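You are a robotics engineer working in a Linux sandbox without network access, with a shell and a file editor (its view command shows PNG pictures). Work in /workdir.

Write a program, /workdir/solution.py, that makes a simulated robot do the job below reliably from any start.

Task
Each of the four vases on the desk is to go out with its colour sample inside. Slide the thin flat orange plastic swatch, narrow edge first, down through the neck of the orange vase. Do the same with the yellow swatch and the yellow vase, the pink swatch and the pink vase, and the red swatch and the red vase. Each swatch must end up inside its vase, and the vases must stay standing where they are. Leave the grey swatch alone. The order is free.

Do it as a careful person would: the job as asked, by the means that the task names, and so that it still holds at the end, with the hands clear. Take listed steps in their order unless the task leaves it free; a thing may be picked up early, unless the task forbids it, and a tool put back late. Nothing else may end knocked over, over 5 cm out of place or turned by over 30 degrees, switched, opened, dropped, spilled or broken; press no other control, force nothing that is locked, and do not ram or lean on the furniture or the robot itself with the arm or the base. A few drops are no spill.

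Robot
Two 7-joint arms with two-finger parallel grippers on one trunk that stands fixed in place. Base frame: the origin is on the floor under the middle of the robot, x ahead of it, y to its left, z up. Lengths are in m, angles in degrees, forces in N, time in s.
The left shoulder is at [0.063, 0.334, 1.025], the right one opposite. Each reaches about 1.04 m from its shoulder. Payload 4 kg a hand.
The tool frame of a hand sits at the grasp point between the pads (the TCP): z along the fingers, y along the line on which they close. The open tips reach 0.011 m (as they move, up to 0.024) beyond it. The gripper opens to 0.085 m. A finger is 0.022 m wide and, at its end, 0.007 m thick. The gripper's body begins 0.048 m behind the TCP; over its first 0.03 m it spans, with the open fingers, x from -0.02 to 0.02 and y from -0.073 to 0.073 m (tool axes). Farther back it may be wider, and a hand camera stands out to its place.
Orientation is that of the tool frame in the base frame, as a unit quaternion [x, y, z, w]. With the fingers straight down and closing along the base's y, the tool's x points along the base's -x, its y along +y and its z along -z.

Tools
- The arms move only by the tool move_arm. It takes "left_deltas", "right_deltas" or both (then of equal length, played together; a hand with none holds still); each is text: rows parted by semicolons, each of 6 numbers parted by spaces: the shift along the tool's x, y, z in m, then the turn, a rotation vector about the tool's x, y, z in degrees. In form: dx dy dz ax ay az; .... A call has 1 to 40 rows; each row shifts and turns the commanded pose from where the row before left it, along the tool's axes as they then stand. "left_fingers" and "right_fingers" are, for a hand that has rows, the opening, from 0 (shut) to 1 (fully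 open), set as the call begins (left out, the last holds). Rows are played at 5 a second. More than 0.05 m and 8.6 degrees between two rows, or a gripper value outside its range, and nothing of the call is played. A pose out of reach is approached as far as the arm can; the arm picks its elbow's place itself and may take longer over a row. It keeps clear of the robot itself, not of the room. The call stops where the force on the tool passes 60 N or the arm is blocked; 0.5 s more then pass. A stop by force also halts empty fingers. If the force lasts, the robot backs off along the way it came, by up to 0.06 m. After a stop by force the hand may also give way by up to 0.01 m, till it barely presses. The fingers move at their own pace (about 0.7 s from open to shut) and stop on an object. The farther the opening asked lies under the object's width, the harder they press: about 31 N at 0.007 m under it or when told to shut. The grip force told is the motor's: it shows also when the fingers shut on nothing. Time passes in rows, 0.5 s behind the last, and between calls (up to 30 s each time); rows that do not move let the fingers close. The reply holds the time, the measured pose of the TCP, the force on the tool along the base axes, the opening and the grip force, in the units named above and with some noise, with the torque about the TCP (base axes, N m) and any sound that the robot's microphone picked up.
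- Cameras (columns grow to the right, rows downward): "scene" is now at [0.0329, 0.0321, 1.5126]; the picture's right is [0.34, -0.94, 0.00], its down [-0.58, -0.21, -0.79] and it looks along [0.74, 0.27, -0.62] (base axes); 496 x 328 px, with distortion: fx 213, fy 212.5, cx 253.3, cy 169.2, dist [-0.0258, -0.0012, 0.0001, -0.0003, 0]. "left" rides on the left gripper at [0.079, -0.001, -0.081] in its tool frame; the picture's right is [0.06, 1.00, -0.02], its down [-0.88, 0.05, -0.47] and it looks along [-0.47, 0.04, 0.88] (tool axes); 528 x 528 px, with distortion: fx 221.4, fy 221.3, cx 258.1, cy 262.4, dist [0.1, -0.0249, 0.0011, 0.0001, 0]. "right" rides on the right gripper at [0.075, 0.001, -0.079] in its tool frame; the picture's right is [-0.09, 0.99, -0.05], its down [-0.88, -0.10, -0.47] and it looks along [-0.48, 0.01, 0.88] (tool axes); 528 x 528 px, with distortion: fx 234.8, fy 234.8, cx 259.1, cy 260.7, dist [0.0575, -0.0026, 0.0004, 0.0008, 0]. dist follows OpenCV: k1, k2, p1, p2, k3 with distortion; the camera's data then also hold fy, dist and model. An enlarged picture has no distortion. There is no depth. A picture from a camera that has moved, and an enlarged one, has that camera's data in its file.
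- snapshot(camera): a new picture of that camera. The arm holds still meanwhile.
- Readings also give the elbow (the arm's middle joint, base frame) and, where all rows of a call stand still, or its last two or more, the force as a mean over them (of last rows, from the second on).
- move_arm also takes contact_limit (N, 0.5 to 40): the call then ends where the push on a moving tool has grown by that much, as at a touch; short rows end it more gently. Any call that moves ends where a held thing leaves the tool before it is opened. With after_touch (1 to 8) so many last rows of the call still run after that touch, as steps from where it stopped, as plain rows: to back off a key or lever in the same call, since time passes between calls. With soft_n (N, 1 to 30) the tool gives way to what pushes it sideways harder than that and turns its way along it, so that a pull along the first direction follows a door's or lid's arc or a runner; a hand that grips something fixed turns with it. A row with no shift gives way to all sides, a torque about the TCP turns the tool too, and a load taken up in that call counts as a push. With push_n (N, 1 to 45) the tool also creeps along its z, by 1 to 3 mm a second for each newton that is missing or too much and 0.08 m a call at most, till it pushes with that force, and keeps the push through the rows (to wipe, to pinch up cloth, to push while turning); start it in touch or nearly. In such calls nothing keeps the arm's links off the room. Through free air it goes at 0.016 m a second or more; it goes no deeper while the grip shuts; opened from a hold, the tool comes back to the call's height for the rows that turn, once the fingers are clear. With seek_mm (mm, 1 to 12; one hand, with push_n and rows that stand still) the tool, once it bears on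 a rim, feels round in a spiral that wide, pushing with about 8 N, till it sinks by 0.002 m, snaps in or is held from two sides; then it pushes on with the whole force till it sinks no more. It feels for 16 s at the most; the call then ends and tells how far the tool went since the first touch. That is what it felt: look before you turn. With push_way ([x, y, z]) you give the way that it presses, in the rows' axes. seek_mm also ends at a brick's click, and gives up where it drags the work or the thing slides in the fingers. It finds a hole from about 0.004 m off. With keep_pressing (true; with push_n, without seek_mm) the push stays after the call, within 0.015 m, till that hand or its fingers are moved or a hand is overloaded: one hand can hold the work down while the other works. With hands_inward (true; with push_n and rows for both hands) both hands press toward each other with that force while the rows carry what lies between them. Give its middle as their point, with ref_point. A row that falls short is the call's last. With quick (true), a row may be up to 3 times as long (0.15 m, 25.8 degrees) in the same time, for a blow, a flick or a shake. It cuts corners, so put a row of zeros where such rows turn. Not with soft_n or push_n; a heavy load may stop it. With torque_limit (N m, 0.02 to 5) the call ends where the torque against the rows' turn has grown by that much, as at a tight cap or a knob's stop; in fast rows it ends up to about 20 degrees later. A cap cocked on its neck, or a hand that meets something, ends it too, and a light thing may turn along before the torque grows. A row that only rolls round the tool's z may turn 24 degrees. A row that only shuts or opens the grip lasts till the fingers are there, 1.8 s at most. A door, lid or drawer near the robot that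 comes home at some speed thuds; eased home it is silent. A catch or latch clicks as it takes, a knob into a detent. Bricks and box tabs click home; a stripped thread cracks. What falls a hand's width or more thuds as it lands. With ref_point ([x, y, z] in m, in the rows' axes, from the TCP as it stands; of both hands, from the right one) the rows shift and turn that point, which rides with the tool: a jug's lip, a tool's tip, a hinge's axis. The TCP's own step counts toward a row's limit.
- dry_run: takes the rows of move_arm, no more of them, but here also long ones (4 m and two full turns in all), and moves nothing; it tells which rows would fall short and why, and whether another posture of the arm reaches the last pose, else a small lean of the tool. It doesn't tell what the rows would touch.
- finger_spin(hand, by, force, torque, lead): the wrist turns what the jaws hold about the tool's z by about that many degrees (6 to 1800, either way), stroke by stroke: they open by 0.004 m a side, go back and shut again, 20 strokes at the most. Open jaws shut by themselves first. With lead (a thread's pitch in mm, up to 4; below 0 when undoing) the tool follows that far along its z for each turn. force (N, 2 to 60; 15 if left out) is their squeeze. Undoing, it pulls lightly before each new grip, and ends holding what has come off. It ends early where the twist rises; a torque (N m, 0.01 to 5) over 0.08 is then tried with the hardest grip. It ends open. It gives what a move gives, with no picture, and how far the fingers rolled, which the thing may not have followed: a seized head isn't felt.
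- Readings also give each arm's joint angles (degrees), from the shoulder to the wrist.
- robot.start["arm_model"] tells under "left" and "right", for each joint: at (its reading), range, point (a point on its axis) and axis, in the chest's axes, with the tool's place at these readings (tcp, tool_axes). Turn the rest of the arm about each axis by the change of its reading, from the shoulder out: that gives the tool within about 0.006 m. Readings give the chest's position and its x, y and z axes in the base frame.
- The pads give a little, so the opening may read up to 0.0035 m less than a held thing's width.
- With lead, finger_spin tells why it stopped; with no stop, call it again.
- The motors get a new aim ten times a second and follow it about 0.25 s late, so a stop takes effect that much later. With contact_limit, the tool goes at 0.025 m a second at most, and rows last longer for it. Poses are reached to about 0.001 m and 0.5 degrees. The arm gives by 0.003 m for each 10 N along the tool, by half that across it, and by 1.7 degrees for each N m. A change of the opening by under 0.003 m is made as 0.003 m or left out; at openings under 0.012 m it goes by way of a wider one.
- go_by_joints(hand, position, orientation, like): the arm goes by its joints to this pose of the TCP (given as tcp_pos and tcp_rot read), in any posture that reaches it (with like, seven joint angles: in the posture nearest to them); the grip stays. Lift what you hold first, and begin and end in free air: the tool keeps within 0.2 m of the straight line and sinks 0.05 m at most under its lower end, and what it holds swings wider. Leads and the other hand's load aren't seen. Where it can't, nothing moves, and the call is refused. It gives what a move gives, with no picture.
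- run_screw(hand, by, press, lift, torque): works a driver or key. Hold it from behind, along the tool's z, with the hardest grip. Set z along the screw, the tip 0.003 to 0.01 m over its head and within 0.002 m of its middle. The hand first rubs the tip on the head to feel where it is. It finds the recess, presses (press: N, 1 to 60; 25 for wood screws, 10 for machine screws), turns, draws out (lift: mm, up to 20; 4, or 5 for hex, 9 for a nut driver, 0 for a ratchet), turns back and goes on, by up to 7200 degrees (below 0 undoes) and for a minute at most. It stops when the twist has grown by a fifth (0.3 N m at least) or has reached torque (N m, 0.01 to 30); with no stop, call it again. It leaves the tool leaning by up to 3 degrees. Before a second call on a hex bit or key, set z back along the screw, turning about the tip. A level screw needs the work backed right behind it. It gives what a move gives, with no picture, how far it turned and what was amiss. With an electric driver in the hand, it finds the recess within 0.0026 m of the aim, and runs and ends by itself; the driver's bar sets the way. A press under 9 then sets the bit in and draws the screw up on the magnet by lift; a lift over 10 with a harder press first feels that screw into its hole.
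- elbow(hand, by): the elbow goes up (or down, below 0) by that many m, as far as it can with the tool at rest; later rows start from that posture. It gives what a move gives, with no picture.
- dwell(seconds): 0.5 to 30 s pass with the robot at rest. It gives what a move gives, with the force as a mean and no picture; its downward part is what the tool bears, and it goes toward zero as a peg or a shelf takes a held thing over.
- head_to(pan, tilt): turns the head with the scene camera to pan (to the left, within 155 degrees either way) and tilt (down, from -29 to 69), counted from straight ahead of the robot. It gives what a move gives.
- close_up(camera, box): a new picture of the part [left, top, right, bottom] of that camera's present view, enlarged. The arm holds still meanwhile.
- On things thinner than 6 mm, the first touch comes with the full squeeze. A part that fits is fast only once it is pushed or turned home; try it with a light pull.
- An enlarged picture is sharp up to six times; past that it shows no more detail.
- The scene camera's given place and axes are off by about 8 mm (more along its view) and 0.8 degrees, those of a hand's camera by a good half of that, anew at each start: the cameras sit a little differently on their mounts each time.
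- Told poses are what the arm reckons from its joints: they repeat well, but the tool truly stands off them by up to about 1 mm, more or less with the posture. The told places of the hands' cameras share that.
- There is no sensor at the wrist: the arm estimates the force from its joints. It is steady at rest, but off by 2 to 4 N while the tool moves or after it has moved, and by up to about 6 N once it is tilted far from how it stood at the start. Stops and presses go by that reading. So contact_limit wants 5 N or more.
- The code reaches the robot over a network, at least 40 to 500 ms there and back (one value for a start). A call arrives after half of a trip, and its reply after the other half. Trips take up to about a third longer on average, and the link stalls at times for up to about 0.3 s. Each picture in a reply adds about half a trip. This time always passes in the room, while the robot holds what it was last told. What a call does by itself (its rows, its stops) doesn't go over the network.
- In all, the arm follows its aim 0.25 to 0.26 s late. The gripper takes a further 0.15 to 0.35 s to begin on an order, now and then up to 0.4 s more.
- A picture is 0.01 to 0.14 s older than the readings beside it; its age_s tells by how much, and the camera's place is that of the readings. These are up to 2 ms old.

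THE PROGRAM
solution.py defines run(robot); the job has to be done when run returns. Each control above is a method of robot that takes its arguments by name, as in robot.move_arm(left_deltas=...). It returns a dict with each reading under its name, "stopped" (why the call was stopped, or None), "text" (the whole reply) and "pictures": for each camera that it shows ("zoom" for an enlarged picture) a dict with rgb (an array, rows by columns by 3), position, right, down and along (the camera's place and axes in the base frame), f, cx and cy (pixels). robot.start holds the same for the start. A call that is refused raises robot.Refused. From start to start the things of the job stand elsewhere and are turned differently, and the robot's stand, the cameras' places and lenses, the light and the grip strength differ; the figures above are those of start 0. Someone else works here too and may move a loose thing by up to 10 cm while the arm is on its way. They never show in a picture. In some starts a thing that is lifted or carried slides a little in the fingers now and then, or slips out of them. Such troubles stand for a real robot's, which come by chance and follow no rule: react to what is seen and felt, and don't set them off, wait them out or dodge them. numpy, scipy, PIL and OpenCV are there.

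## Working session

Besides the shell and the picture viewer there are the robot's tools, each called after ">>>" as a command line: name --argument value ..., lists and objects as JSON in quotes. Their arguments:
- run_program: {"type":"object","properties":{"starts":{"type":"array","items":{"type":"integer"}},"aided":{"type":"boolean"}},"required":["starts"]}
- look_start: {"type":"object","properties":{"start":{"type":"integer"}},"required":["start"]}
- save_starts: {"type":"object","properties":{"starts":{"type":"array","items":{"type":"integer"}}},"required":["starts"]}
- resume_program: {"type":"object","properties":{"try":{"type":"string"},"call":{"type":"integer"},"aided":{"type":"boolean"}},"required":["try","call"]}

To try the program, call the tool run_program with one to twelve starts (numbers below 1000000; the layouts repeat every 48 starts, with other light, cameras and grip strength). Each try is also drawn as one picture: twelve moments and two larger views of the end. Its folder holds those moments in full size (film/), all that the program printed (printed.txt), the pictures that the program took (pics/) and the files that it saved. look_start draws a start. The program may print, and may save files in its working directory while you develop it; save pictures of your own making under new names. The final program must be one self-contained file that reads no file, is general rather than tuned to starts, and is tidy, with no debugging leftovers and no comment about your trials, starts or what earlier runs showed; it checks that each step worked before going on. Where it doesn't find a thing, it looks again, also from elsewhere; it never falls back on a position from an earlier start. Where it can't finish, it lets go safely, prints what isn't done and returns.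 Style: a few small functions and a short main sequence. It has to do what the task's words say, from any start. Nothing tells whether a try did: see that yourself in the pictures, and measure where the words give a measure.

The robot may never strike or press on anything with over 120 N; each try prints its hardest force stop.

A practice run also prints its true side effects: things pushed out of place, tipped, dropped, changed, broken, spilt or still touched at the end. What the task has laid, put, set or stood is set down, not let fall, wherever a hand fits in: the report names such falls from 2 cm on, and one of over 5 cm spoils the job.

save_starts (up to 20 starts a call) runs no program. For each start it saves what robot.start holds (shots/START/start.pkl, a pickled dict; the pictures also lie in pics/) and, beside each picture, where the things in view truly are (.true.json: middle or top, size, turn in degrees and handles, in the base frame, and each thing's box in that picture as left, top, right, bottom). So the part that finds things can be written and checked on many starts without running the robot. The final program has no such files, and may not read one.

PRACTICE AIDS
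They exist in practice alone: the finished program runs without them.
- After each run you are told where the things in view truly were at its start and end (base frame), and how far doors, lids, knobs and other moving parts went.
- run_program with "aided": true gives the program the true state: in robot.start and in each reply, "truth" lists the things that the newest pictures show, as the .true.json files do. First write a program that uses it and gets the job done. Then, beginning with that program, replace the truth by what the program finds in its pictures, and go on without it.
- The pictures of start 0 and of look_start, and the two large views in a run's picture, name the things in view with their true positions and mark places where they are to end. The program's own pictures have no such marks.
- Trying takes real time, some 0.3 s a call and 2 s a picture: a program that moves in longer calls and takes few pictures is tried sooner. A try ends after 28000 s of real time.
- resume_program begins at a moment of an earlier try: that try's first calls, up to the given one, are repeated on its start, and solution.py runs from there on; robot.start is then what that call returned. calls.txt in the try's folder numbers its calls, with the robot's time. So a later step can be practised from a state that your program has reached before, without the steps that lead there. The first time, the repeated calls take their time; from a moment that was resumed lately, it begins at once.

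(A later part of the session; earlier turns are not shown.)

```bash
    if held is not None:
        spine = vector(np.linspace(-1, 1, 3) * (LENGTH - WIDTH) / 2 * desk.scale, 0, 0)
        balls.append((transform(poses @ held, spine), np.full(3, 0.6 * WIDTH * desk.scale)))
    centres, radii = np.concatenate([b[0] for b in balls], -2), np.concatenate([b[1] for b in balls])
    x, y, z = np.moveaxis(centres, -1, 0)
    gaps = [np.maximum(desk.left_limit - y, 0.55 - x), arm.side * y + 0.25]
    girth = desk.scale * np.interp((z - desk.z) / desk.scale, *np.transpose(VASE_RINGS[1::2]))
    for thing, place in desk.places.items():
        if thing in ignore:
            continue
        if thing[1] == "vase":
            beside = np.hypot(x - place[0], y - place[1]) - girth
            gaps.append(np.hypot(np.maximum(beside, 0), np.maximum(z - desk.rim_z(), 0)))
        else:
            beyond = abs(transform(np.linalg.inv(desk.pose(place)), centres))
            beyond -= desk.scale * np.array([LENGTH / 2, WIDTH / 2, THICKNESS])
            gaps.append(3 * np.linalg.norm(np.maximum(beyond, 0), axis=-1) - 2 * radii + 0.005)  # may pass closer
    return np.minimum((np.min(gaps, 0) - radii).min(-1), (body[..., 2] - BODY_BALLS[:, 3]).min(-1) - desk.z)


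def crowding(room):
    return np.where(room < 0.006, np.inf, (np.maximum(0.03 - room, 0) / 0.008) ** 2)


def path_cost(desk, arm, paths, opening, ignore=(), held=None):
    """Grows as a path passes close to things, stretches the arm or straightens the wrist; inf: impossible."""
    elbow, wrist = arm.links(paths)
    spare = arm.upper + arm.fore - np.linalg.norm(wrist - arm.shoulder, axis=-1).max(-1)
    bend = np.degrees(np.arccos((unit(wrist - elbow) * paths[..., :3, 2]).sum(-1).clip(-1, 1)))
    cost = crowding(clearance(desk, arm, paths, elbow, opening, ignore, held).min(-1))
    cost += (np.maximum(0.02 - spare, 0) / 0.01) ** 2 + (np.maximum(20 - bend.min(-1), 0) / 10) ** 2
    return np.where((spare < 0.004) | (bend.max(-1) > arm.limits[5] - 8), np.inf, cost)


def descents(desk, arm, poses):
    """Straight paths from above the vases down to the poses."""
    return np.linspace(arm.raised(poses, desk.rim_z() + 0.08), poses, 7, axis=-3)


def grips(desk, arm, colour, places, skews, tilts, offsets):
    """Ways to pinch a swatch with the pads' lower corners on the desk, with their costs.

    The hand leans by a tilt toward the swatch's length turned by a skew; the pads close at an offset
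    (a share of the length) from the middle. At a skew of 90 degrees they close on the two ends.
    """
    end, skew, tilt, offset = grid((0, 180), skews, tilts, offsets)
    slant = np.radians(abs(skew) % 90)
    width = desk.scale * np.where(skew == 90, LENGTH, WIDTH)
    needed = width / np.cos(slant) + PAD_WIDTH * np.tan(slant)
    opening = np.minimum(needed + 0.016, FULL_OPENING)
    spot = desk.pose(places)[..., None, :, :] @ turn("Z", end) @ shift(vector(offset * LENGTH * desk.scale, 0, 0))
    poses = spot @ leaning(skew, tilt) @ shift(vector(PAD_WIDTH / 2 * np.sign(tilt), 0, -tip_reach(width)))
    cost = path_cost(desk, arm, descents(desk, arm, poses), opening[:, None], [(colour, "swatch")])
    cost += 4 * slant ** 2 + ((needed + 0.016 - opening) / 0.005) ** 2
    if desk.mat is not None:
        pads = transform(spot @ turn("Z", skew), vector(0, np.outer(opening / 2 + 0.008, (-1, 1)), 0))
        on_mat = outside(desk.mat, pads[..., :2]) < 0.004
        cost += 8 * (on_mat[..., 0] != on_mat[..., 1]) * (outside(desk.mat, places[..., None, :2]) > -0.004)
    cost[..., (opening - needed < 0.005) | ((skew == 90) & (offset != 0))] = np.inf
    return Grip(poses, opening, width, cost + ((tilt - 30) / 25) ** 2 + abs(offset))


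def end_grips(desk, arm, colour, places):
    """Grips at one end, from which the swatch can be hung upright."""
    return grips(desk, arm, colour, places, [0], np.arange(15, 56, 5), [-0.33])


def shifting_grips(desk, arm, colour, place):
    return grips(desk, arm, colour, place, (-50, -35, -18, 0, 18, 35, 50, 90), np.arange(-25, 56, 5), (-0.3, 0, 0.3))


def cheapest(costs, count):
    return [index for index in np.argsort(costs)[:count] if np.isfinite(costs[index])]


def best_grips(choice, count):
    return [Grip(*(field[index] for field in choice)) for index in cheapest(choice.cost, count)]


def handy_places(desk, arm, colour):
    """Free places near a swatch, off the mat's edge, where it could be gripped at its end; with their costs."""
    x, y, yaw = grid(np.arange(-0.21, 0.07, 0.03), np.arange(-0.21, 0.22, 0.03), np.arange(-50, 51, 25))
    places = vector(x, y, yaw) + desk.places[colour, "swatch"] * [1, 1, 0]
    free = outside(desk.top, places[:, :2]) < 0.01
    if desk.mat is not None:
        free &= abs(outside(desk.mat, places[:, :2])) > 0.55 * LENGTH * desk.scale
    for thing, other in desk.places.items():
        if thing != (colour, "swatch"):
            free &= np.linalg.norm(places[:, :2] - other[:2], axis=1) > 1.15 * LENGTH * desk.scale
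    if not free.any():
        raise Setback("there is no free place to shift the swatch to")
    return places[free], end_grips(desk, arm, colour, places[free]).cost.min(-1) + 8 * np.hypot(x, y)[free]


def plan_shift(desk, arm, colour, grip, places, costs):
    """The best path, just above the desk, that takes the gripped swatch to one of the places; and its cost."""
    start = desk.places[colour, "swatch"]
    held = np.linalg.inv(grip.pose) @ desk.pose(start)
    turns = wrap(places[:, 2] - start[2], 180)
    stages = np.linspace(start, np.column_stack([places[:, :2], start[2] + turns]), 7, axis=1)
    paths = shift(0.01 * UP) @ desk.pose(stages) @ np.linalg.inv(held)
    with_retreat = np.concatenate([paths[:, 1:], descents(desk, arm, paths[:, -1])], 1)
    costs = costs + abs(turns) / 90 + path_cost(desk, arm, with_retreat, grip.opening, [(colour, "swatch")])
    costs += path_cost(desk, arm, paths[:, 1:], grip.width, [thing for thing in desk.places if thing[1] == "swatch"], held)
    return paths[np.argmin(costs)], costs.min()


def plan_grip(desk, arm, colour):
    """The grip to take, and whether the swatch can go into its vase with it."""
    place = desk.places[colour, "swatch"]
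    options = [(grip.cost, grip, True) for grip in best_grips(end_grips(desk, arm, colour, place), 1)]
    if not options or options[0][0] > 6:
        places, costs = handy_places(desk, arm, colour)
        options += [(3 + grip.cost + plan_shift(desk, arm, colour, grip, places, costs)[1] / 3, grip, False)
                    for grip in best_grips(shifting_grips(desk, arm, colour, place), 20)]
    cost, grip, final = min(options, key=lambda option: option[0], default=(np.inf, None, None))
    if np.isinf(cost):
        raise Setback("the swatch can't be gripped where it lies")
    return grip, final


def entries(desk, colour, held, headings):
    """Paths of the tool that lower the held swatch upright into its vase till the fingers near the rim."""
    lower_end = shift(desk.scale * np.array([LENGTH / 2, 0, THICKNESS / 2]))
    hanging = turn("ZY", headings + 180, 90) @ np.linalg.inv(held @ lower_end)
    fingers, radii = finger_balls(WIDTH * desk.scale)
    depth = (transform(hanging, fingers)[..., 2] - radii).min() - 0.004
    x, y, _ = desk.places[colour, "vase"]
    return shift(vector(x, y, desk.rim_z() + np.linspace(HOVER, -depth, 4))) @ hanging[..., None, :, :]


def swing_cost(desk, arm, joints, held):
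    """The cost of going by the joints to the first of these postures, and on through the others."""
    poses, elbow = arm.sweep(joints[0])
    room = clearance(desk, arm, poses, elbow, arm.reading("grip_width"), held=held)
    margin = (arm.limits - abs(joints)).min()
    if margin < 4 or room.min() < min(room[0] - 0.005, 0.02):
        return np.inf
    travel = abs(joints[0] - arm.reading("joint angles")).max() + np.ptp(joints, axis=0).max()
    detour = np.linalg.norm(position(poses - np.linspace(poses[0], poses[-1], len(poses))), axis=1).max()
    astray = 0 if held is None else max(outside(desk.top, position(poses @ held)[:, :2]).max(), 0)
    return (travel / 90 + abs(joints[0, [2, 4]]).sum() / 150 + (max(35 - margin, 0) / 15) ** 2
            + (max(0.04 - room.min(), 0) / 0.01) ** 2 + (detour / 0.1) ** 2 + astray / 0.015)


# ---------------------------------------------------------------- steps

def travel(desk, arm, paths, costs=(0,), held=None):
    """Go by the joints to the start of the best of the paths, in a posture fit for all of it; gives its index."""
    options = [(costs[index] + swing_cost(desk, arm, joints, held), index, joints[0]) for index in cheapest(costs, 16)
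               for swivel in (0, -25, 25) for joints in arm.postures(paths[index], swivel)]
    for _, index, joints in (options[k] for k in cheapest([option[0] for option in options], 6)):
        try:
            if arm.swing(paths[index][0], joints):
                return index
        except arm.robot.Refused:
            continue
        raise Setback(f"the arm did not arrive ({arm.reply['stopped']})")
    raise Setback("the arm has no clear way")


def go_to(desk, arm, path):
    """Take the empty hand to the start of a path; if there is no direct way, by way of its home."""
    try:
        travel(desk, arm, [path])
    except Setback:
        arm.move(arm.raised(arm.aim, position(arm.home)[2]))
        travel(desk, arm, [arm.home[None]])
        travel(desk, arm, [path])


def park(desk, arm):
    if not alike(arm.aim, arm.home, 0.01, 3):
        go_to(desk, arm, arm.home[None])


def views_of(desk, arm, spot):
    """Pictures of a spot on the desk by the hand's camera, from the right, the left and straight above."""
    for heading, tilt, roll, ahead in ((30, 30, -40, 0), (-30, 30, 40, 0), (0, 22, 0, 0.05)):
        tool = leaning(heading, tilt, roll)
        sight, camera = transform(tool, np.array([(-0.25, 0, 1), HAND_CAMERA]))
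        pose = shift(np.r_[spot[0] + ahead, spot[1], desk.z] + sight * 0.42 / sight[2] - camera) @ tool
        try:
            go_to(desk, arm, arm.raised(pose, 0)[None])
        except Setback:
            continue
        yield desk.view(arm.hand)


def survey(desk, arms):
    """Find the desk and the things on it from afar, then closely from several sides."""
    for arm in arms:
        park(desk, arm)
    for ahead, pan in ((0, 0), (-0.08, 10), (0.05, -10)):
        desk.robot.head_to(pan=pan, tilt=45)
        for arm in arms:
            arm.move(shift([ahead, 0, 0]) @ arm.home)
        views = [desk.view(name) for name in desk.cameras]
        sightings = desk.find_vases(views)
        if len({seen.thing for seen in sightings}) >= 3:
            break
    else:
        raise Setback("the vases were not found")
    desk.adjust(sightings)
    sightings = [seen for view in views for seen in desk.read(view)]
    desk.measure_top(views)
    for arm in arms:
        own = sorted(desk.places.values(), key=lambda place: -arm.side * place[1])[:len(desk.places) // 2]
        for view in views_of(desk, arm, np.mean(own, 0)):
            sightings += desk.read(view)
        park(desk, arm)
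    desk.adjust(sightings)
    desk.measure_top(views[1:])


def search(desk, arm, thing, around):
    """Look for a thing round a place, from farther and farther off it."""
    for offset in ((0, 0), (-0.1, 0.2), (-0.1, -0.2)):
        for view in views_of(desk, arm, around[:2] + offset):
            if any(seen.thing == thing for seen in desk.read(view)):
                return
    raise Setback(f"the {thing[1]} is not to be seen on the desk")


def approach(desk, arm, colour, grip):
    """Come down over the swatch, looking again on the way; gives the grip as the last look corrects it."""
    swatch = (colour, "swatch")
    go_to(desk, arm, descents(desk, arm, grip.pose))
    arm.set_jaws(FULL_OPENING)
    for height in (0.035, 0.01):
        before = desk.places[swatch]
        if swatch not in desk.look("scene", arm.hand) and height < 0.02:
            del desk.places[swatch]
            raise Setback("the swatch is not where it was")
        now = np.r_[desk.places[swatch][:2], before[2] + wrap(desk.places[swatch][2] - before[2], 180)]
        pose = desk.pose(now) @ np.linalg.inv(desk.pose(before)) @ grip.pose
        way = np.linspace(shift(position(arm.aim - pose)) @ pose, pose, 7)
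        room = clearance(desk, arm, way, arm.links(way)[0], grip.opening, [swatch]).min()
        if not alike(pose, grip.pose, 0.012, 8) or room < 0.003:
            raise Setback("things have moved")
        grip = grip._replace(pose=pose)
        arm.set_jaws(grip.opening)
        if not arm.move(pose + (way[0] - pose) * height / position(way[0] - pose)[2], height / 1.5):
            raise Setback("the hand did not get down to the swatch")
    return grip


def pinch(arm, grip):
    """Feel for the surface with the open fingers, then close them just clear of it."""
    arm.move(shift(0.008 * UP) @ grip.pose)
    if not arm.touch_down(0.03):
        raise Setback("the desk was not felt")
    growth = (tip_reach(grip.width) - tip_reach(arm.reading("grip_width"))) * -grip.pose[2, 2]
    pose = shift((position(arm.aim - grip.pose)[2] + growth + 0.0006) * UP) @ grip.pose
    arm.move(pose)
    arm.set_jaws(grip.width - 0.009)
    arm.taken_at = pose
    if not arm.holds():
        raise Setback("the fingers missed the swatch")
    return grip._replace(pose=pose)


def set_down(desk, arm):
    if arm.holds():
        arm.touch_down(0.05)
        arm.move(shift(0.0005 * UP) @ arm.aim)
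    arm.set_jaws(arm.reading("grip_width") + 0.014)
    arm.move(descents(desk, arm, arm.aim)[0])


def shift_swatch(desk, arm, colour, grip):
    """Carry the gripped swatch, just above the desk, to where it can be gripped at its end."""
    desk.look("scene", arm.hand)
    path, cost = plan_shift(desk, arm, colour, grip, *handy_places(desk, arm, colour))
    if np.isinf(cost) or not all(arm.move(pose, 0.012) and arm.holds() for pose in path[::2]):
        raise Setback("the swatch could not be shifted all the way")
    set_down(desk, arm)
    arm.set_jaws(FULL_OPENING)
    del desk.places[colour, "swatch"]
    desk.look(arm.hand)


def held_pose(desk, arm, view, colour, expected):
    """The pose of the held swatch in the tool frame, as the hand's camera shows it."""
    def moved(values):
        return expected @ shift(values[:3]) @ turn("XYZ", *values[3:])

    tool = arm.pose()
    fits = [view.fit(lambda values: desk.shape("swatch", tool @ moved(values)), np.zeros(6),
                     (0.01, 0.002, 0.004, 2, 8, 5), outline) for outline in view.outlines[colour]
            if view.misfit(desk.shape("swatch", tool @ expected), outline).min() < 5]
    values, _, share = max(fits, key=lambda fit: fit[2], default=(None, None, 0))
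    if share < 0.55 or not arm.holds():
        raise Setback("the swatch is not seen in the fingers")
    return moved(values)


def line_up(desk, arm, colour, held):
    """Hang the swatch over the vase's mouth till the pictures agree that it is; gives the way in."""
    headings, vase = np.arange(-180, 180, 15), (colour, "vase")
    heading = None
    for _ in range(8):
        desk.look("scene")
        view = desk.view(arm.hand)
        seen = {sighting.thing for sighting in desk.read(view)}
        held = held_pose(desk, arm, view, colour, held)
        paths = entries(desk, colour, held, headings)
        costs = path_cost(desk, arm, paths, WIDTH * desk.scale + 0.012, [vase])
        if heading is None or np.isinf(costs[heading]) or not alike(arm.aim, paths[heading, 0], 0.03, 20):
            heading = travel(desk, arm, paths, costs, held)
        elif vase not in seen:
            heading = travel(desk, arm, paths, costs + 20 * (abs(wrap(headings - headings[heading])) < 40), held)
        elif alike(arm.aim, paths[heading, 0], 0.005, 5):
            return paths[heading]
        else:
            arm.move(paths[heading, 0], 0.01)
    raise Setback("the swatch could not be lined up with the vase")


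def insert(desk, arm, colour, grip):
    """Lift the gripped swatch, slide it down through the neck and let go."""
    vase = (colour, "vase")
    place = desk.places.pop((colour, "swatch"))
    heading = np.degrees(np.arctan2(grip.pose[1, 0], grip.pose[0, 0]))
    held = np.linalg.inv(grip.pose) @ desk.pose(np.r_[place[:2], heading])
    if not (arm.move(descents(desk, arm, arm.aim)[0]) and arm.holds()):
        raise Setback("the swatch slipped out")
    for _ in range(3):
        path = line_up(desk, arm, colour, held)
        target = desk.places[vase][:2]
        arm.move(shift((0.008 - HOVER) * UP) @ path[0], 0.01)
        entered = arm.holds() and arm.move(path[-1], 0.004, contact_limit=7)
        if not arm.holds():
            raise Setback("the swatch slipped out")
        desk.look("scene", arm.hand)
        if entered and np.linalg.norm(desk.places[vase][:2] - target) < 0.01:
            arm.set_jaws(grip.width + 0.012)
            arm.move(path[0])
            if (colour, "swatch") in desk.look(arm.hand):
                raise Setback("the swatch fell beside the vase")
            return
        arm.move(path[0], 0.01)
    raise Setback("the swatch did not go into the neck")


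def withdraw(desk, arm, colour):
    """After a setback: rise clear of the vases, put back what is still held, and look again."""
    if arm.holds() and position(arm.aim)[2] > desk.rim_z():
        arm.move(arm.raised(arm.aim, desk.rim_z() + 0.15))
        go_to(desk, arm, np.linspace(arm.raised(arm.taken_at, desk.rim_z() + 0.15), arm.taken_at, 7))
        arm.move(descents(desk, arm, arm.taken_at)[-2])
    if arm.holds():
        set_down(desk, arm)
    arm.move(descents(desk, arm, arm.aim)[0])
    arm.set_jaws(FULL_OPENING)
    desk.look("scene", arm.hand)


def deliver(desk, arm, colour):
    """Take one swatch to its vase, shifting it on the desk first as often as that is needed."""
    for _ in range(4):
        for thing in ((colour, "vase"), (colour, "swatch")):
            if thing not in desk.places:
                around = desk.places.get((colour, "vase"), position(arm.home)) + [0.1, 0, 0]
                search(desk, arm, thing, around)
        grip, final = plan_grip(desk, arm, colour)
        grip = approach(desk, arm, colour, grip)
        felt = pinch(arm, grip)
        if final:
            return insert(desk, arm, colour, grip)
        shift_swatch(desk, arm, colour, felt)
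    raise Setback("the swatch could not be brought to a handy place")


def attempt(desk, arms, colour):
    """One try at one colour with the nearer arm; tells whether the swatch is in its vase."""
    side = sum(place[1] for thing, place in desk.places.items() if thing[0] == colour)
    arm, other = arms if side > 0 else arms[::-1]
    park(desk, other)
    try:
        deliver(desk, arm, colour)
    except Setback as setback:
        print(f"{colour}: {setback}")
        withdraw(desk, arm, colour)
        return False
    return True


def run(robot):
    desk, arms = Desk(robot), [Arm(robot, "left"), Arm(robot, "right")]
    to_do = list(COLOURS)
    try:
        survey(desk, arms)
        for _ in range(ROUNDS):
            for colour in list(to_do):
                if attempt(desk, arms, colour):
                    to_do.remove(colour)
        for arm in arms:
            park(desk, arm)
    except (Setback, robot.Refused) as trouble:
        print(f"Stopped: {trouble}")
    print(f"Not in their vases: {', '.join(to_do)}" if to_do else "All four swatches are in their vases.")
E
cat > dev/calib.py <<'E'
import sys,time; sys.path.insert(0,'dev')
from lib import *
import main as M
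np.set_printoptions(suppress=True, linewidth=200)
for d in sorted(glob.glob('runs/00[78]*')):
    log=load(d); T=truth(log); t0=time.time()
    desk=M.Desk(None)
    V=[M.View(desk.cameras[cam],p) for i,cam,zoom,p in pics(log) if (cam!='scene')!=zoom and i<21]
    S=desk.find_vases(V[:3]); z0=desk.z; n0=len(S); desk.adjust(S); z1,s1=desk.z,desk.scale
    per=[desk.read(v) for v in V]; S=sum(per,[]); t1=time.time()
    desk.adjust(S); desk.measure_top(V[1:3])
    z=T['red','vase']['foot_top_z']; sc=T['red','vase']['size'][2]/.13
    E=np.array([desk.places[k][:2]-T[k]['centre'][:2] for k in T])*1e3
    Y=[M.wrap(desk.places[k][2]-T[k]['yaw'],180) for k in T if k[1]=='swatch']
    print(d[-7:],n0,[len(p) for p in per],'z',np.round((np.array([z0,z1,desk.z])-z[0])*1e3,1),'rim',round((desk.rim_z()-z[1])*1e3,1),'sc',np.round([s1/sc,desk.scale/sc],3),'xy',E.mean(0).round(1),abs(E).max(0).round(1),'yaw',np.abs(Y).max().round(1),'grey',desk.places.get(('grey','swatch'),np.zeros(3)).round(2)[:2],np.round(cv2.minAreaRect(desk.mat)[1],2),round(t1-t0),round(time.time()-t1))
E
OMP_NUM_THREADS=1 python3 dev/calib.py
```

```text
start17 8 [4, 9, 8, 5, 4, 4, 3, 4, 4] z [-20.7  -9.7   1. ] rim 0.5 sc [0.996 0.996] xy [-0.3  0.3] [1.2 0.8] yaw 0.3 grey [0.85 0.11] [0.32 0.55] 4 9
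_start0 8 [4, 9, 5, 5, 5, 5, 5, 5, 4] z [22.7 -5.  -1.3] rim -2.3 sc [0.994 1.   ] xy [0.3 0.5] [2.1 3.3] yaw 0.5 grey [0.85 0.2 ] [0.37 0.61] 5 9
start10 8 [4, 9, 8, 8, 4, 4, 5, 5, 6] z [23.5 12.4  1. ] rim 0.3 sc [0.988 0.994] xy [ 0.1 -0.6] [1.  0.8] yaw 0.7 grey [0.83 0.  ] [0.56 0.31] 6 14
start12 8 [4, 9, 9, 8, 5, 5, 5, 5, 5] z [-2.8  6.7  1.4] rim 0.5 sc [0.981 0.992] xy [0.3 0.9] [1.  3.5] yaw 1.4 grey [0.53 0.1 ] [0.54 0.31] 4 11
start13 8 [4, 7, 9, 7, 5, 5, 5, 5, 6] z [9.1 4.  2. ] rim 1.7 sc [1.005 0.998] xy [ 1.  -0.5] [2.5 1.8] yaw 0.3 grey [ 0.86 -0.02] [0.57 0.39] 5 13
start14 8 [4, 7, 5, 6, 5, 5, 4, 5, 5] z [-6.9 -5.4  1.3] rim 0.2 sc [0.995 0.993] xy [-0.3  0.6] [1.7 1.4] yaw 0.7 grey [0.81 0.39] [0.36 0.64] 7 10
start18 8 [4, 8, 8, 6, 5, 5, 5, 5, 6] z [6.3 1.7 2. ] rim 0.8 sc [0.97 0.99] xy [ 0.5 -0.2] [1.6 0.8] yaw 0.6 grey [ 0.9  -0.03] [0.57 0.33] 4 9
start20 8 [4, 8, 8, 4, 5, 5, 5, 5, 5] z [-3.8 -1.4  0.3] rim 0.7 sc [0.991 1.003] xy [-0.8 -0.3] [1.5 1.5] yaw 0.3 grey [0.84 0.1 ] [0.34 0.56] 3 6
start22 8 [4, 8, 4, 6, 6, 4, 5, 5, 7] z [20.2  5.8 -0.5] rim -1.2 sc [0.987 0.995] xy [ 0.1 -0.8] [3.6 2. ] yaw 0.6 grey [ 0.54 -0.13] [0.33 0.57] 3 9
start24 8 [4, 4, 7, 4, 5, 5, 4, 5, 6] z [-5.8  2.2  1.2] rim 1.1 sc [1.    0.999] xy [0.6 0.6] [4.9 2.7] yaw 0.6 grey [ 0.82 -0.08] [0.64 0.37] 6 6
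start28 8 [4, 7, 6, 5, 4, 4, 4, 5, 5] z [-28.5  -8.3   1.8] rim 0.1 sc [1.004 0.995] xy [-0.3 -0.7] [1.8 1.7] yaw 0.4 grey [ 0.88 -0.02] [0.66 0.45] 3 9
_start3 8 [4, 7, 5, 6, 5, 3, 4, 5, 5] z [ -6. -10.  -1.] rim -0.5 sc [1.005 1.004] xy [ 0.9 -0.1] [2.7 2. ] yaw 0.5 grey [0.91 0.12] [0.36 0.62] 5 11
_start8 8 [4, 6, 9, 6, 5, 5, 5, 5, 4] z [-1.5  7.9  1. ] rim 0.4 sc [0.991 0.996] xy [-1.2  0.1] [2.1 1.3] yaw 1.2 grey [ 0.88 -0.01] [0.36 0.63] 6 13
```

```bash
cd /workdir && wc -l dev/main.py && cat dev/main.py | sed -n 1,420p
```

```text
866 dev/main.py
"""Slide each colour swatch, narrow edge first, into the vase of its colour.

Vases and swatches are found by fitting their shapes to coloured outlines. A swatch is pinched by its
long edges at one end with the hand leaning, turned to hang upright, lowered through the neck and let
go. One that can't be pinched like that where it lies is first shifted to a place where it can.
Poses are 4x4 matrices in the base frame; lengths are in m and angles in degrees.
"""
import itertools
from collections import namedtuple

import cv2
import numpy as np
from scipy.ndimage import gaussian_filter1d, map_coordinates
from scipy.optimize import least_squares
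from scipy.spatial.transform import Rotation

COLOURS = ("pink", "red", "orange", "yellow")
# Range of the tint's angle and of its strength, with the desk's wood taken as neutral.
TINTS = {"pink": (-78, -19, 0.24, 2), "red": (-19, 17, 0.33, 2), "orange": (17, 62, 0.27, 2),
         "yellow": (62, 110, 0.3, 2), "grey": (-150, -95, 0.14, 0.38), "blue": (-160, -105, 0.38, 2)}

# Shapes at unit scale; the scale itself is measured.
VASE_HEIGHT = 0.13
VASE_RINGS = ((0, 0.028), (0.032, 0.0385), (0.101, 0.0252), (VASE_HEIGHT, 0.0306))  # height, radius
LENGTH, WIDTH, THICKNESS, ROUNDING = 0.07, 0.03, 0.004, 0.005

FULL_OPENING = 0.085
PAD_WIDTH = 0.022
HAND_CAMERA = np.array([0.079, 0, -0.08])
# Balls that cover a finger: x, y at shut jaws, share of the jaw's travel, z from the tip, radius.
FINGER_BALLS = np.array([(-0.0075, 0.0035, 1, -0.0035, 0.005), (0.0075, 0.0035, 1, -0.0035, 0.005),
                         (0, 0.005, 1, -0.018, 0.012), (0, 0.007, 1, -0.03, 0.013), (0, 0.014, 1, -0.05, 0.022),
                         (0, 0.032, 0.5, -0.072, 0.022), (0, 0.046, 0.15, -0.092, 0.022)])
# Balls that cover the rest of the hand, with its camera and the wrist: x, y, z, radius.
BODY_BALLS = np.array([(0, 0, -0.07, 0.033), *((0, 0, z, 0.041) for z in np.linspace(-0.1, -0.25, 7)),
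                       (0, 0, -0.28, 0.052), (0, 0, -0.31, 0.06), (-0.03, 0, -0.093, 0.022), (-0.03, 0, -0.11, 0.022),
                       (0.08, 0, -0.096, 0.028), *((0.058, y, -0.148, 0.025) for y in (-0.03, 0, 0.03))])
FOREARM_RADIUS = 0.055
UP = np.array([0.0, 0.0, 1.0])
HOVER = 0.04  # of the swatch's lower end above the rim, while it is lined up
ROUNDS = 7

Grip = namedtuple("Grip", "pose opening width cost")
Sighting = namedtuple("Sighting", "view thing place outline")


class Setback(Exception):
    """A step did not work out."""


# ---------------------------------------------------------------- geometry

def unit(vectors):
    return vectors / np.linalg.norm(vectors, axis=-1, keepdims=True)


def wrap(angles, period=360):
    return (angles + period / 2) % period - period / 2


def vector(*parts):
    return np.stack(np.broadcast_arrays(*parts), -1).astype(float)


def grid(*values):
    return [axis.ravel() for axis in np.meshgrid(*values, indexing="ij")]


def shift(offsets):
    poses = np.tile(np.eye(4), (*np.shape(offsets)[:-1], 1, 1))
    poses[..., :3, 3] = offsets
    return poses


def turn(axes, *angles):
    angles = vector(*angles)
    poses = shift(np.zeros((*angles.shape[:-1], 3)))
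    poses.reshape(-1, 4, 4)[:, :3, :3] = Rotation.from_euler(axes, angles.reshape(-1, len(axes)), True).as_matrix()
    return poses


def position(poses):
    return poses[..., :3, 3]


def transform(poses, points):
    return points @ np.swapaxes(poses[..., :3, :3], -1, -2) + position(poses)[..., None, :]


def difference(pose, other):
    """The shift (base axes) and the rotation vector (own axes) that lead from one pose to the other."""
    return position(other) - position(pose), Rotation.from_matrix(pose[:3, :3].T @ other[:3, :3]).as_rotvec(True)


def alike(pose, other, distance, angle):
    offset, rotation = difference(pose, other)
    return np.linalg.norm(offset) < distance and np.linalg.norm(rotation) < angle


def leaning(heading, tilt, roll=0):
    """The tool pointing down and `tilt` toward `heading`, its camera on that side unless it is rolled."""
    return turn("ZYZ", heading, 180 - tilt, 180 + roll)


def tip_reach(opening):
    """How far the fingertips reach beyond the TCP: they swing on an arc as the jaws close."""
    return np.sqrt(0.0572 ** 2 - (opening / 2 - 0.0052) ** 2) - 0.0328


def finger_balls(opening):
    """Centres (tool frame) and radii of the balls of both fingers."""
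    x, y, travel, z, radii = np.repeat(FINGER_BALLS, 2, 0).T
    opening = np.asarray(opening)[..., None]
    return vector(x, (y + travel * opening / 2) * np.resize([1, -1], len(x)), z + tip_reach(opening)), radii


def hull(corners):
    return corners[cv2.convexHull(corners.astype(np.float32), returnPoints=False)[:, 0]]


def outside(corners, points):
    """How far points in a plane lie outside the convex hull of the corners (below 0: inside)."""
    corners = hull(corners)
    normals = unit((np.roll(corners, -1, 0) - corners)[:, ::-1] * [1, -1])
    return (points @ normals.T - (corners * normals).sum(1)).max(-1)


def convex_parts(kind):
    """Corners of the convex parts of a nine-sided vase or of a swatch, about the middle of its foot."""
    if kind == "vase":
        angles = np.radians(np.arange(0, 360, 40))
        rings = [vector(radius * np.cos(angles), radius * np.sin(angles), z) for z, radius in VASE_RINGS]
        return [np.vstack(rings[:-1]), np.vstack(rings[-2:])]
    end, side, z, angles = grid((-1, 1), (-1, 1), (0, THICKNESS), np.radians((0, 45, 90)))
    return [vector(end * (LENGTH / 2 - ROUNDING * (1 - np.cos(angles))),
                   side * (WIDTH / 2 - ROUNDING * (1 - np.sin(angles))), z)]


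SHAPES = {kind: convex_parts(kind) for kind in ("vase", "swatch")}


# ---------------------------------------------------------------- seeing

class Camera:
    """What has been learnt about a camera: how it is off on its mount, and how it renders the desk's wood."""

    def __init__(self):
        self.mount_error = np.zeros(6)
        self.wood = np.array([180.0, 150.0, 120.0])

    def balance(self, rgb):
        hue, saturation, value = cv2.split(cv2.cvtColor(rgb, cv2.COLOR_RGB2HSV))
        wood = (hue < 35) & (saturation > 40) & (saturation < 150) & (value > 70)
        if wood.mean() > 0.1:
            self.wood = np.median(rgb[wood & (value >= np.median(value[wood]))], 0)
        return cv2.GaussianBlur(rgb / self.wood, (0, 0), 0.7)


class View:
    """A picture as the outlines of its coloured patches, in undistorted pixels from the optical axis."""

    def __init__(self, camera, picture):
        self.camera, self.f, self.origin = camera, picture["f"], np.array(picture["position"])
        self.axes = np.column_stack([picture["right"], picture["down"], picture["along"]])
        lens = np.array([[self.f, 0, picture["cx"]], [0, picture.get("fy", self.f), picture["cy"]], [0, 0, 1]])
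        distortion = np.array(picture.get("dist", np.zeros(5)), float)
        red, green, blue = cv2.split(camera.balance(picture["rgb"]))
        chroma = (red - green) + 1j * (green - blue)
        angle, strength = np.angle(chroma, deg=True), abs(chroma) / (np.max([red, green, blue], 0) + 0.05)
        self.outlines = {}
        for colour, (first, last, weakest, strongest) in TINTS.items():
            mask = (angle > first) & (angle <= last) & (strength > weakest) & (strength < strongest)
            self.outlines[colour] = [cv2.undistortPoints(edge[:, None], lens, distortion)[:, 0] * self.f
                                     for edge in self.trace(mask, chroma) if len(edge) > 24]

    @staticmethod
    def trace(mask, chroma):
        """The edge of each patch, to a fraction of a pixel, but not where the picture's border cuts it."""
        mask = cv2.morphologyEx(mask.astype(np.uint8), cv2.MORPH_OPEN, np.ones((3, 3)))
        steps = np.linspace(-3, 3, 13)[:, None, None]
        for contour in cv2.findContours(mask, cv2.RETR_LIST, cv2.CHAIN_APPROX_NONE)[0]:
            if cv2.contourArea(contour, oriented=True) < -50:
                edge = contour[:, 0].astype(float)
                outward = unit(gaussian_filter1d(edge, 2, 0, order=1, mode="wrap")[:, ::-1] * [-1, 1] + 1e-9)
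                across = map_coordinates(chroma, (edge + steps * outward).T[::-1], order=1, mode="nearest")
                filled = ((across - across[:, -1:]) / (across[:, :1] - across[:, -1:] + 1e-9)).real.clip(0, 1)
                clear = ((edge > 2) & (edge < np.array(mask.shape[::-1]) - 3)).all(1)
                yield (edge + outward * (filled.sum(1, keepdims=True) / 2 - 3))[clear]

    def pose(self):
        pose = shift(self.origin + self.axes @ self.camera.mount_error[:3])
        pose[:3, :3] = self.axes @ cv2.Rodrigues(self.camera.mount_error[3:])[0]
        return pose

    def project(self, points):
        local = transform(np.linalg.inv(self.pose()), points)
        return self.f * local[:, :2] / np.maximum(local[:, 2:], 0.01)

    def rays(self, pixels):
        return unit(vector(*pixels.T, self.f) @ self.pose()[:3, :3].T)

    def on_level(self, pixels, z):
        """Where the rays through the pixels come down to the height z."""
        origin, rays = position(self.pose()), self.rays(pixels)
        return origin[:2] + rays[:, :2] * (z - origin[2]) / np.minimum(rays[:, 2:], -0.05)

    def misfit(self, parts, pixels):
        """How far the pixels lie outside the picture of a shape."""
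        return np.min([outside(self.project(part), pixels) for part in parts], 0)

    def fit(self, shape, guess, spread, outline):
        """Fit shape(values) to an outline: the values, the pixels on its edge, and the share of the edge seen."""
        sparse = outline[::1 + len(outline) // 120]
        values = guess
        for slack in (4, 1):
            values = least_squares(lambda v: np.r_[self.misfit(shape(v), sparse), (v - guess) / spread], values,
                                   x_scale=spread, loss="cauchy", f_scale=slack, ftol=1e-3, max_nfev=25).x
        corners = np.vstack(shape(values))
        tolerance = 1 + 0.001 * self.f / np.linalg.norm(corners.mean(0) - self.origin)
        pixels = outline[abs(self.misfit(shape(values), outline)) < tolerance]
        edge = hull(self.project(corners))
        return values, pixels, len(pixels) / abs(edge - np.roll(edge, 1, 0)).max(1).sum()


def cross_sight(first, second):
    """Where two (view, outline) pairs show one patch of a vase's size: its middle and their disagreement."""
    origins = np.array([view.origin for view, _ in (first, second)])
    rays = np.array([view.rays(outline.mean(0)) for view, outline in (first, second)])
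    ranges = np.linalg.lstsq(rays.T * [1, -1], origins[1] - origins[0], rcond=None)[0]
    points = origins + ranges[:, None] * rays
    sizes = [np.sqrt(cv2.contourArea(hull(outline).astype(np.float32))) * (point - view.origin) @ view.axes[:, 2] / view.f
             for (view, outline), point in zip((first, second), points)]
    plausible = 0.055 < min(sizes) and max(sizes) < 0.14 and in_workspace(points[0]) and 0.5 < points[0, 2] < 1.1
    return points.mean(0), np.linalg.norm(points[0] - points[1]) if plausible else np.inf


def in_workspace(place):
    return 0.3 < place[0] < 1.1 and abs(place[1]) < 0.75


class Desk:
    """What the cameras have shown. A thing is (colour, kind); its place is x, y and its turn."""

    def __init__(self, robot):
        self.robot = robot
        self.cameras = {name: Camera() for name in ("scene", "left", "right")}
        self.z, self.scale = 0.0, 1.0
        self.places = {}
        self.mat = self.top = None  # points that span the mat, and the part of the top known to be there
        self.left_limit = np.inf  # the arms stay short of the tall things at the desk's left end

    def pose(self, places):
        x, y, yaw = np.moveaxis(places, -1, 0)
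        return shift(vector(x, y, self.z)) @ turn("Z", yaw)

    def shape(self, kind, pose):
        return [transform(pose, part * self.scale) for part in SHAPES[kind]]

    def rim_z(self):
        return self.z + VASE_HEIGHT * self.scale

    def view(self, name):
        if name != "scene":
            return View(self.cameras[name], self.robot.snapshot(camera=name)["pictures"][name])
        whole = self.robot.start["pictures"]["scene"]
        middle = np.array(whole["rgb"].shape[1::-1]) / 2
        half = middle * min(1, 0.68 * whole["f"] / middle[0])
        box = [int(side) for side in (*(middle - half), *(middle + half))]
        return View(self.cameras[name], self.robot.close_up(camera=name, box=box)["pictures"]["zoom"])

    def locate(self, view, thing):
        """The best sighting of a thing that stands or lies on the desk, or None."""
        colour, kind = thing
        best, best_share = None, 0.6
        for outline in view.outlines[colour]:
            if kind == "swatch":
                for vase in (place for (_, other), place in self.places.items() if other == "vase"):
                    outline = outline[view.misfit(self.shape("vase", self.pose(vase)), outline) > 2.5]
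            if len(outline) < 24:
                continue
            level = self.z + np.vstack(SHAPES[kind])[:, 2].mean() * self.scale
            middle = view.on_level(outline.mean(0, keepdims=True), level)[0]
            _, sides, yaw = cv2.minAreaRect(view.on_level(outline, level).astype(np.float32))
            least, most = (0.05, np.inf) if kind == "vase" else (0.035, 0.13)
            if in_workspace(middle) and least < max(sides) < most:
                place, pixels, share = view.fit(lambda place: self.shape(kind, self.pose(place)),
                                                np.r_[middle, yaw + 90 * (sides[0] < sides[1])], (0.1, 0.1, 200), outline)
                if share > best_share:
                    best, best_share = Sighting(view, thing, place, pixels), share
        return best

    def read(self, view):
        """Sight all things in a view, and take over each place that differs by more than the view may err."""
        things = [(colour, "vase") for colour in COLOURS]
        if view.camera is not self.cameras["scene"]:
            things += [(colour, "swatch") for colour in (*COLOURS, "grey")]
        sightings = []
        for seen in filter(None, (self.locate(view, thing) for thing in things)):
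            change = seen.place - self.places.get(seen.thing, 0)
            distance = np.linalg.norm(position(self.pose(seen.place)) - view.origin)
            if np.linalg.norm([*change[:2], 0.0005 * wrap(change[2], 40)]) > 0.012 * distance ** 2:
                self.places[seen.thing] = seen.place
            sightings.append(seen)
        return sightings

    def look(self, *names):
        """Look with these cameras; gives the things that the last one shows."""
        for name in names:
            sightings = self.read(self.view(name))
        return {seen.thing for seen in sightings}

    def find_vases(self, views):
        """Rough sightings of the vases while the desk's height is unknown, from where lines of sight cross."""
        sightings, heights = [], []
        for colour in COLOURS:
            patches = [(view, outline) for view in views for outline in view.outlines[colour]]
            crossings = [(*cross_sight(*pair), pair) for pair in itertools.combinations(patches, 2)
                         if pair[0][0] is not pair[1][0]]
            middle, error, pair = min(crossings, key=lambda crossing: crossing[1], default=(None, np.inf, None))
            if error < 0.04:
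                self.places[colour, "vase"] = np.r_[middle[:2], 0]
                sightings += [Sighting(view, (colour, "vase"), self.places[colour, "vase"], outline) for view, outline in pair]
                heights.append(middle[2] - VASE_HEIGHT / 2)
                self.z = np.median(heights)
        return sightings

    def adjust(self, sightings):
        """Fit the cameras' mounts, the desk's height, the scale and the places to all sightings together."""
        sightings = [seen for seen in sightings if np.linalg.norm((seen.place - self.places[seen.thing])[:2]) < 0.025]
        things = sorted({seen.thing for seen in sightings})
        doubt = np.r_[np.repeat([0.007, 0.012], 3), np.tile(np.repeat([0.004, 0.007], 3), 2), 0.1, 0.3,
                      np.ravel([(0.1, 0.1, 200, 0.0001 if kind == "vase" else 0.003) for _, kind in things])]
        guess = np.r_[np.zeros(18), self.z, self.scale, np.ravel([(*self.places[thing], 0) for thing in things])]

        def misfits(steps):
            values = guess + steps * doubt
            for camera, error in zip(self.cameras.values(), values[:18].reshape(3, 6)):
                camera.mount_error = error
            self.z, self.scale = values[18:20]
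            shapes = {}
            for thing, (*place, raised) in zip(things, values[20:].reshape(-1, 4)):
                self.places[thing] = np.array(place)
                shapes[thing] = self.shape(thing[1], shift(raised * UP) @ self.pose(self.places[thing]))
            return np.concatenate([steps, *(seen.view.misfit(shapes[seen.thing], seen.outline[::4]) for seen in sightings)])

        steps = np.zeros(len(guess))
        for loss in ("soft_l1", "cauchy"):
            steps = least_squares(misfits, steps, loss=loss, ftol=1e-4, max_nfev=25).x
        misfits(steps)

    def measure_top(self, views):
        patches = [view.on_level(max(view.outlines["blue"], key=len), self.z) for view in views if view.outlines["blue"]]
        things = np.array([place[:2] for place in self.places.values()])
        self.top, self.left_limit = things, things[:, 1].max() + 0.2
        if patches:
            self.mat = cv2.boxPoints(cv2.minAreaRect(np.vstack(patches).astype(np.float32)))
            self.top = np.vstack([things, self.mat])


# ---------------------------------------------------------------- moving

class Arm:
    """One arm: its readings, its moves, and a ball-hinge-ball model of it for planning."""

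    def __init__(self, robot, hand):
        model = robot.start["arm_model"][hand]
        points = np.array([*model["point"], model["tcp"]])
        self.robot, self.hand, self.side = robot, hand, 1 if hand == "left" else -1
        self.shoulder = np.r_[points[0, :2], points[1, 2]] + robot.start["chest position"]
        self.upper, self.fore, self.tool = np.linalg.norm(np.diff(points[1::2], axis=0), axis=1)
        self.senses = np.array([-self.side, 1, self.side, 1, self.side, 1, self.side])
        self.limits = np.array(model["range"])[:, 1]
        self.reply = robot.start
        self.aim = self.pose()
        self.home = shift([0.5, 0.35 * self.side, 1.18]) @ leaning(-18 * self.side, 45)
        self.taken_at = None  # where the fingers closed on what they hold

    def reading(self, name):
        return np.array(self.reply[f"{self.hand}_{name}"])

    def pose(self):
        pose = shift(self.reading("tcp_pos"))
        pose[:3, :3] = Rotation.from_quat(self.reading("tcp_rot")).as_matrix()
        return pose

    def holds(self):
        return self.reading("finger_force") > 5 and self.reading("grip_width") > 0.002

    def links(self, poses, swivel=0):
        """Elbow and wrist for poses of the tool, the elbow swivelled sideways from its highest place."""
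        wrist = position(poses) - self.tool * poses[..., :3, 2]
        span = np.linalg.norm(wrist - self.shoulder, axis=-1, keepdims=True)
        ahead = (wrist - self.shoulder) / span
        left = unit(np.cross(UP, ahead))
        out = np.cos(np.radians(swivel)) * np.cross(ahead, left) + np.sin(np.radians(swivel)) * left
        cosine = np.clip((self.upper ** 2 + span ** 2 - self.fore ** 2) / (2 * self.upper * span), -1, 0.9999)
        return self.shoulder + self.upper * (cosine * ahead + np.sqrt(1 - cosine ** 2) * out), wrist

    def postures(self, path, swivel):
        """Joint angles along a path, for both ways round of the wrist."""
        elbow, wrist = self.links(path, swivel)
        upper, fore = unit(elbow - self.shoulder), unit(wrist - elbow)
        hinge = unit(np.cross(upper, fore))
        first = Rotation.from_matrix(np.stack([np.cross(hinge, upper), hinge, upper], -1)).as_euler("ZYZ", True)
        first = np.where(abs(first[:, :1]) > 110, first * [1, -1, 1] + [180, 0, 180], first)
        last = Rotation.from_matrix(np.stack([np.cross(hinge, fore), hinge, fore], -2) @ path[:, :3, :3]).as_euler("ZYZ", True)
        bend = np.degrees(np.arccos((upper * fore).sum(1)))
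        return [np.unwrap(wrap(np.column_stack([first, bend, angles]) * self.senses), period=360, axis=0)
                for angles in (last + [0, 0, 180], last * [1, -1, 1] + [180, 0, 0])]

    def sweep(self, joints):
        """Poses of the tool and places of the elbow on the way from the present joint angles to these."""
        angles = (np.linspace(self.reading("joint angles"), joints, 24) * self.senses).T
        elbow = shift(self.shoulder) @ turn("ZYZ", *angles[:3]) @ shift(self.upper * UP)
        wrist = elbow @ turn("Y", angles[3]) @ shift(self.fore * UP)
        return wrist @ turn("ZYZ", angles[4], angles[5], angles[6] + 180) @ shift(self.tool * UP), position(elbow)

    def raised(self, poses, z):
        """The poses lifted to the height z, and drawn in toward the shoulder as far as the reach demands."""
        poses = shift(vector(0, 0, np.maximum(z - position(poses)[..., 2], 0))) @ poses
```

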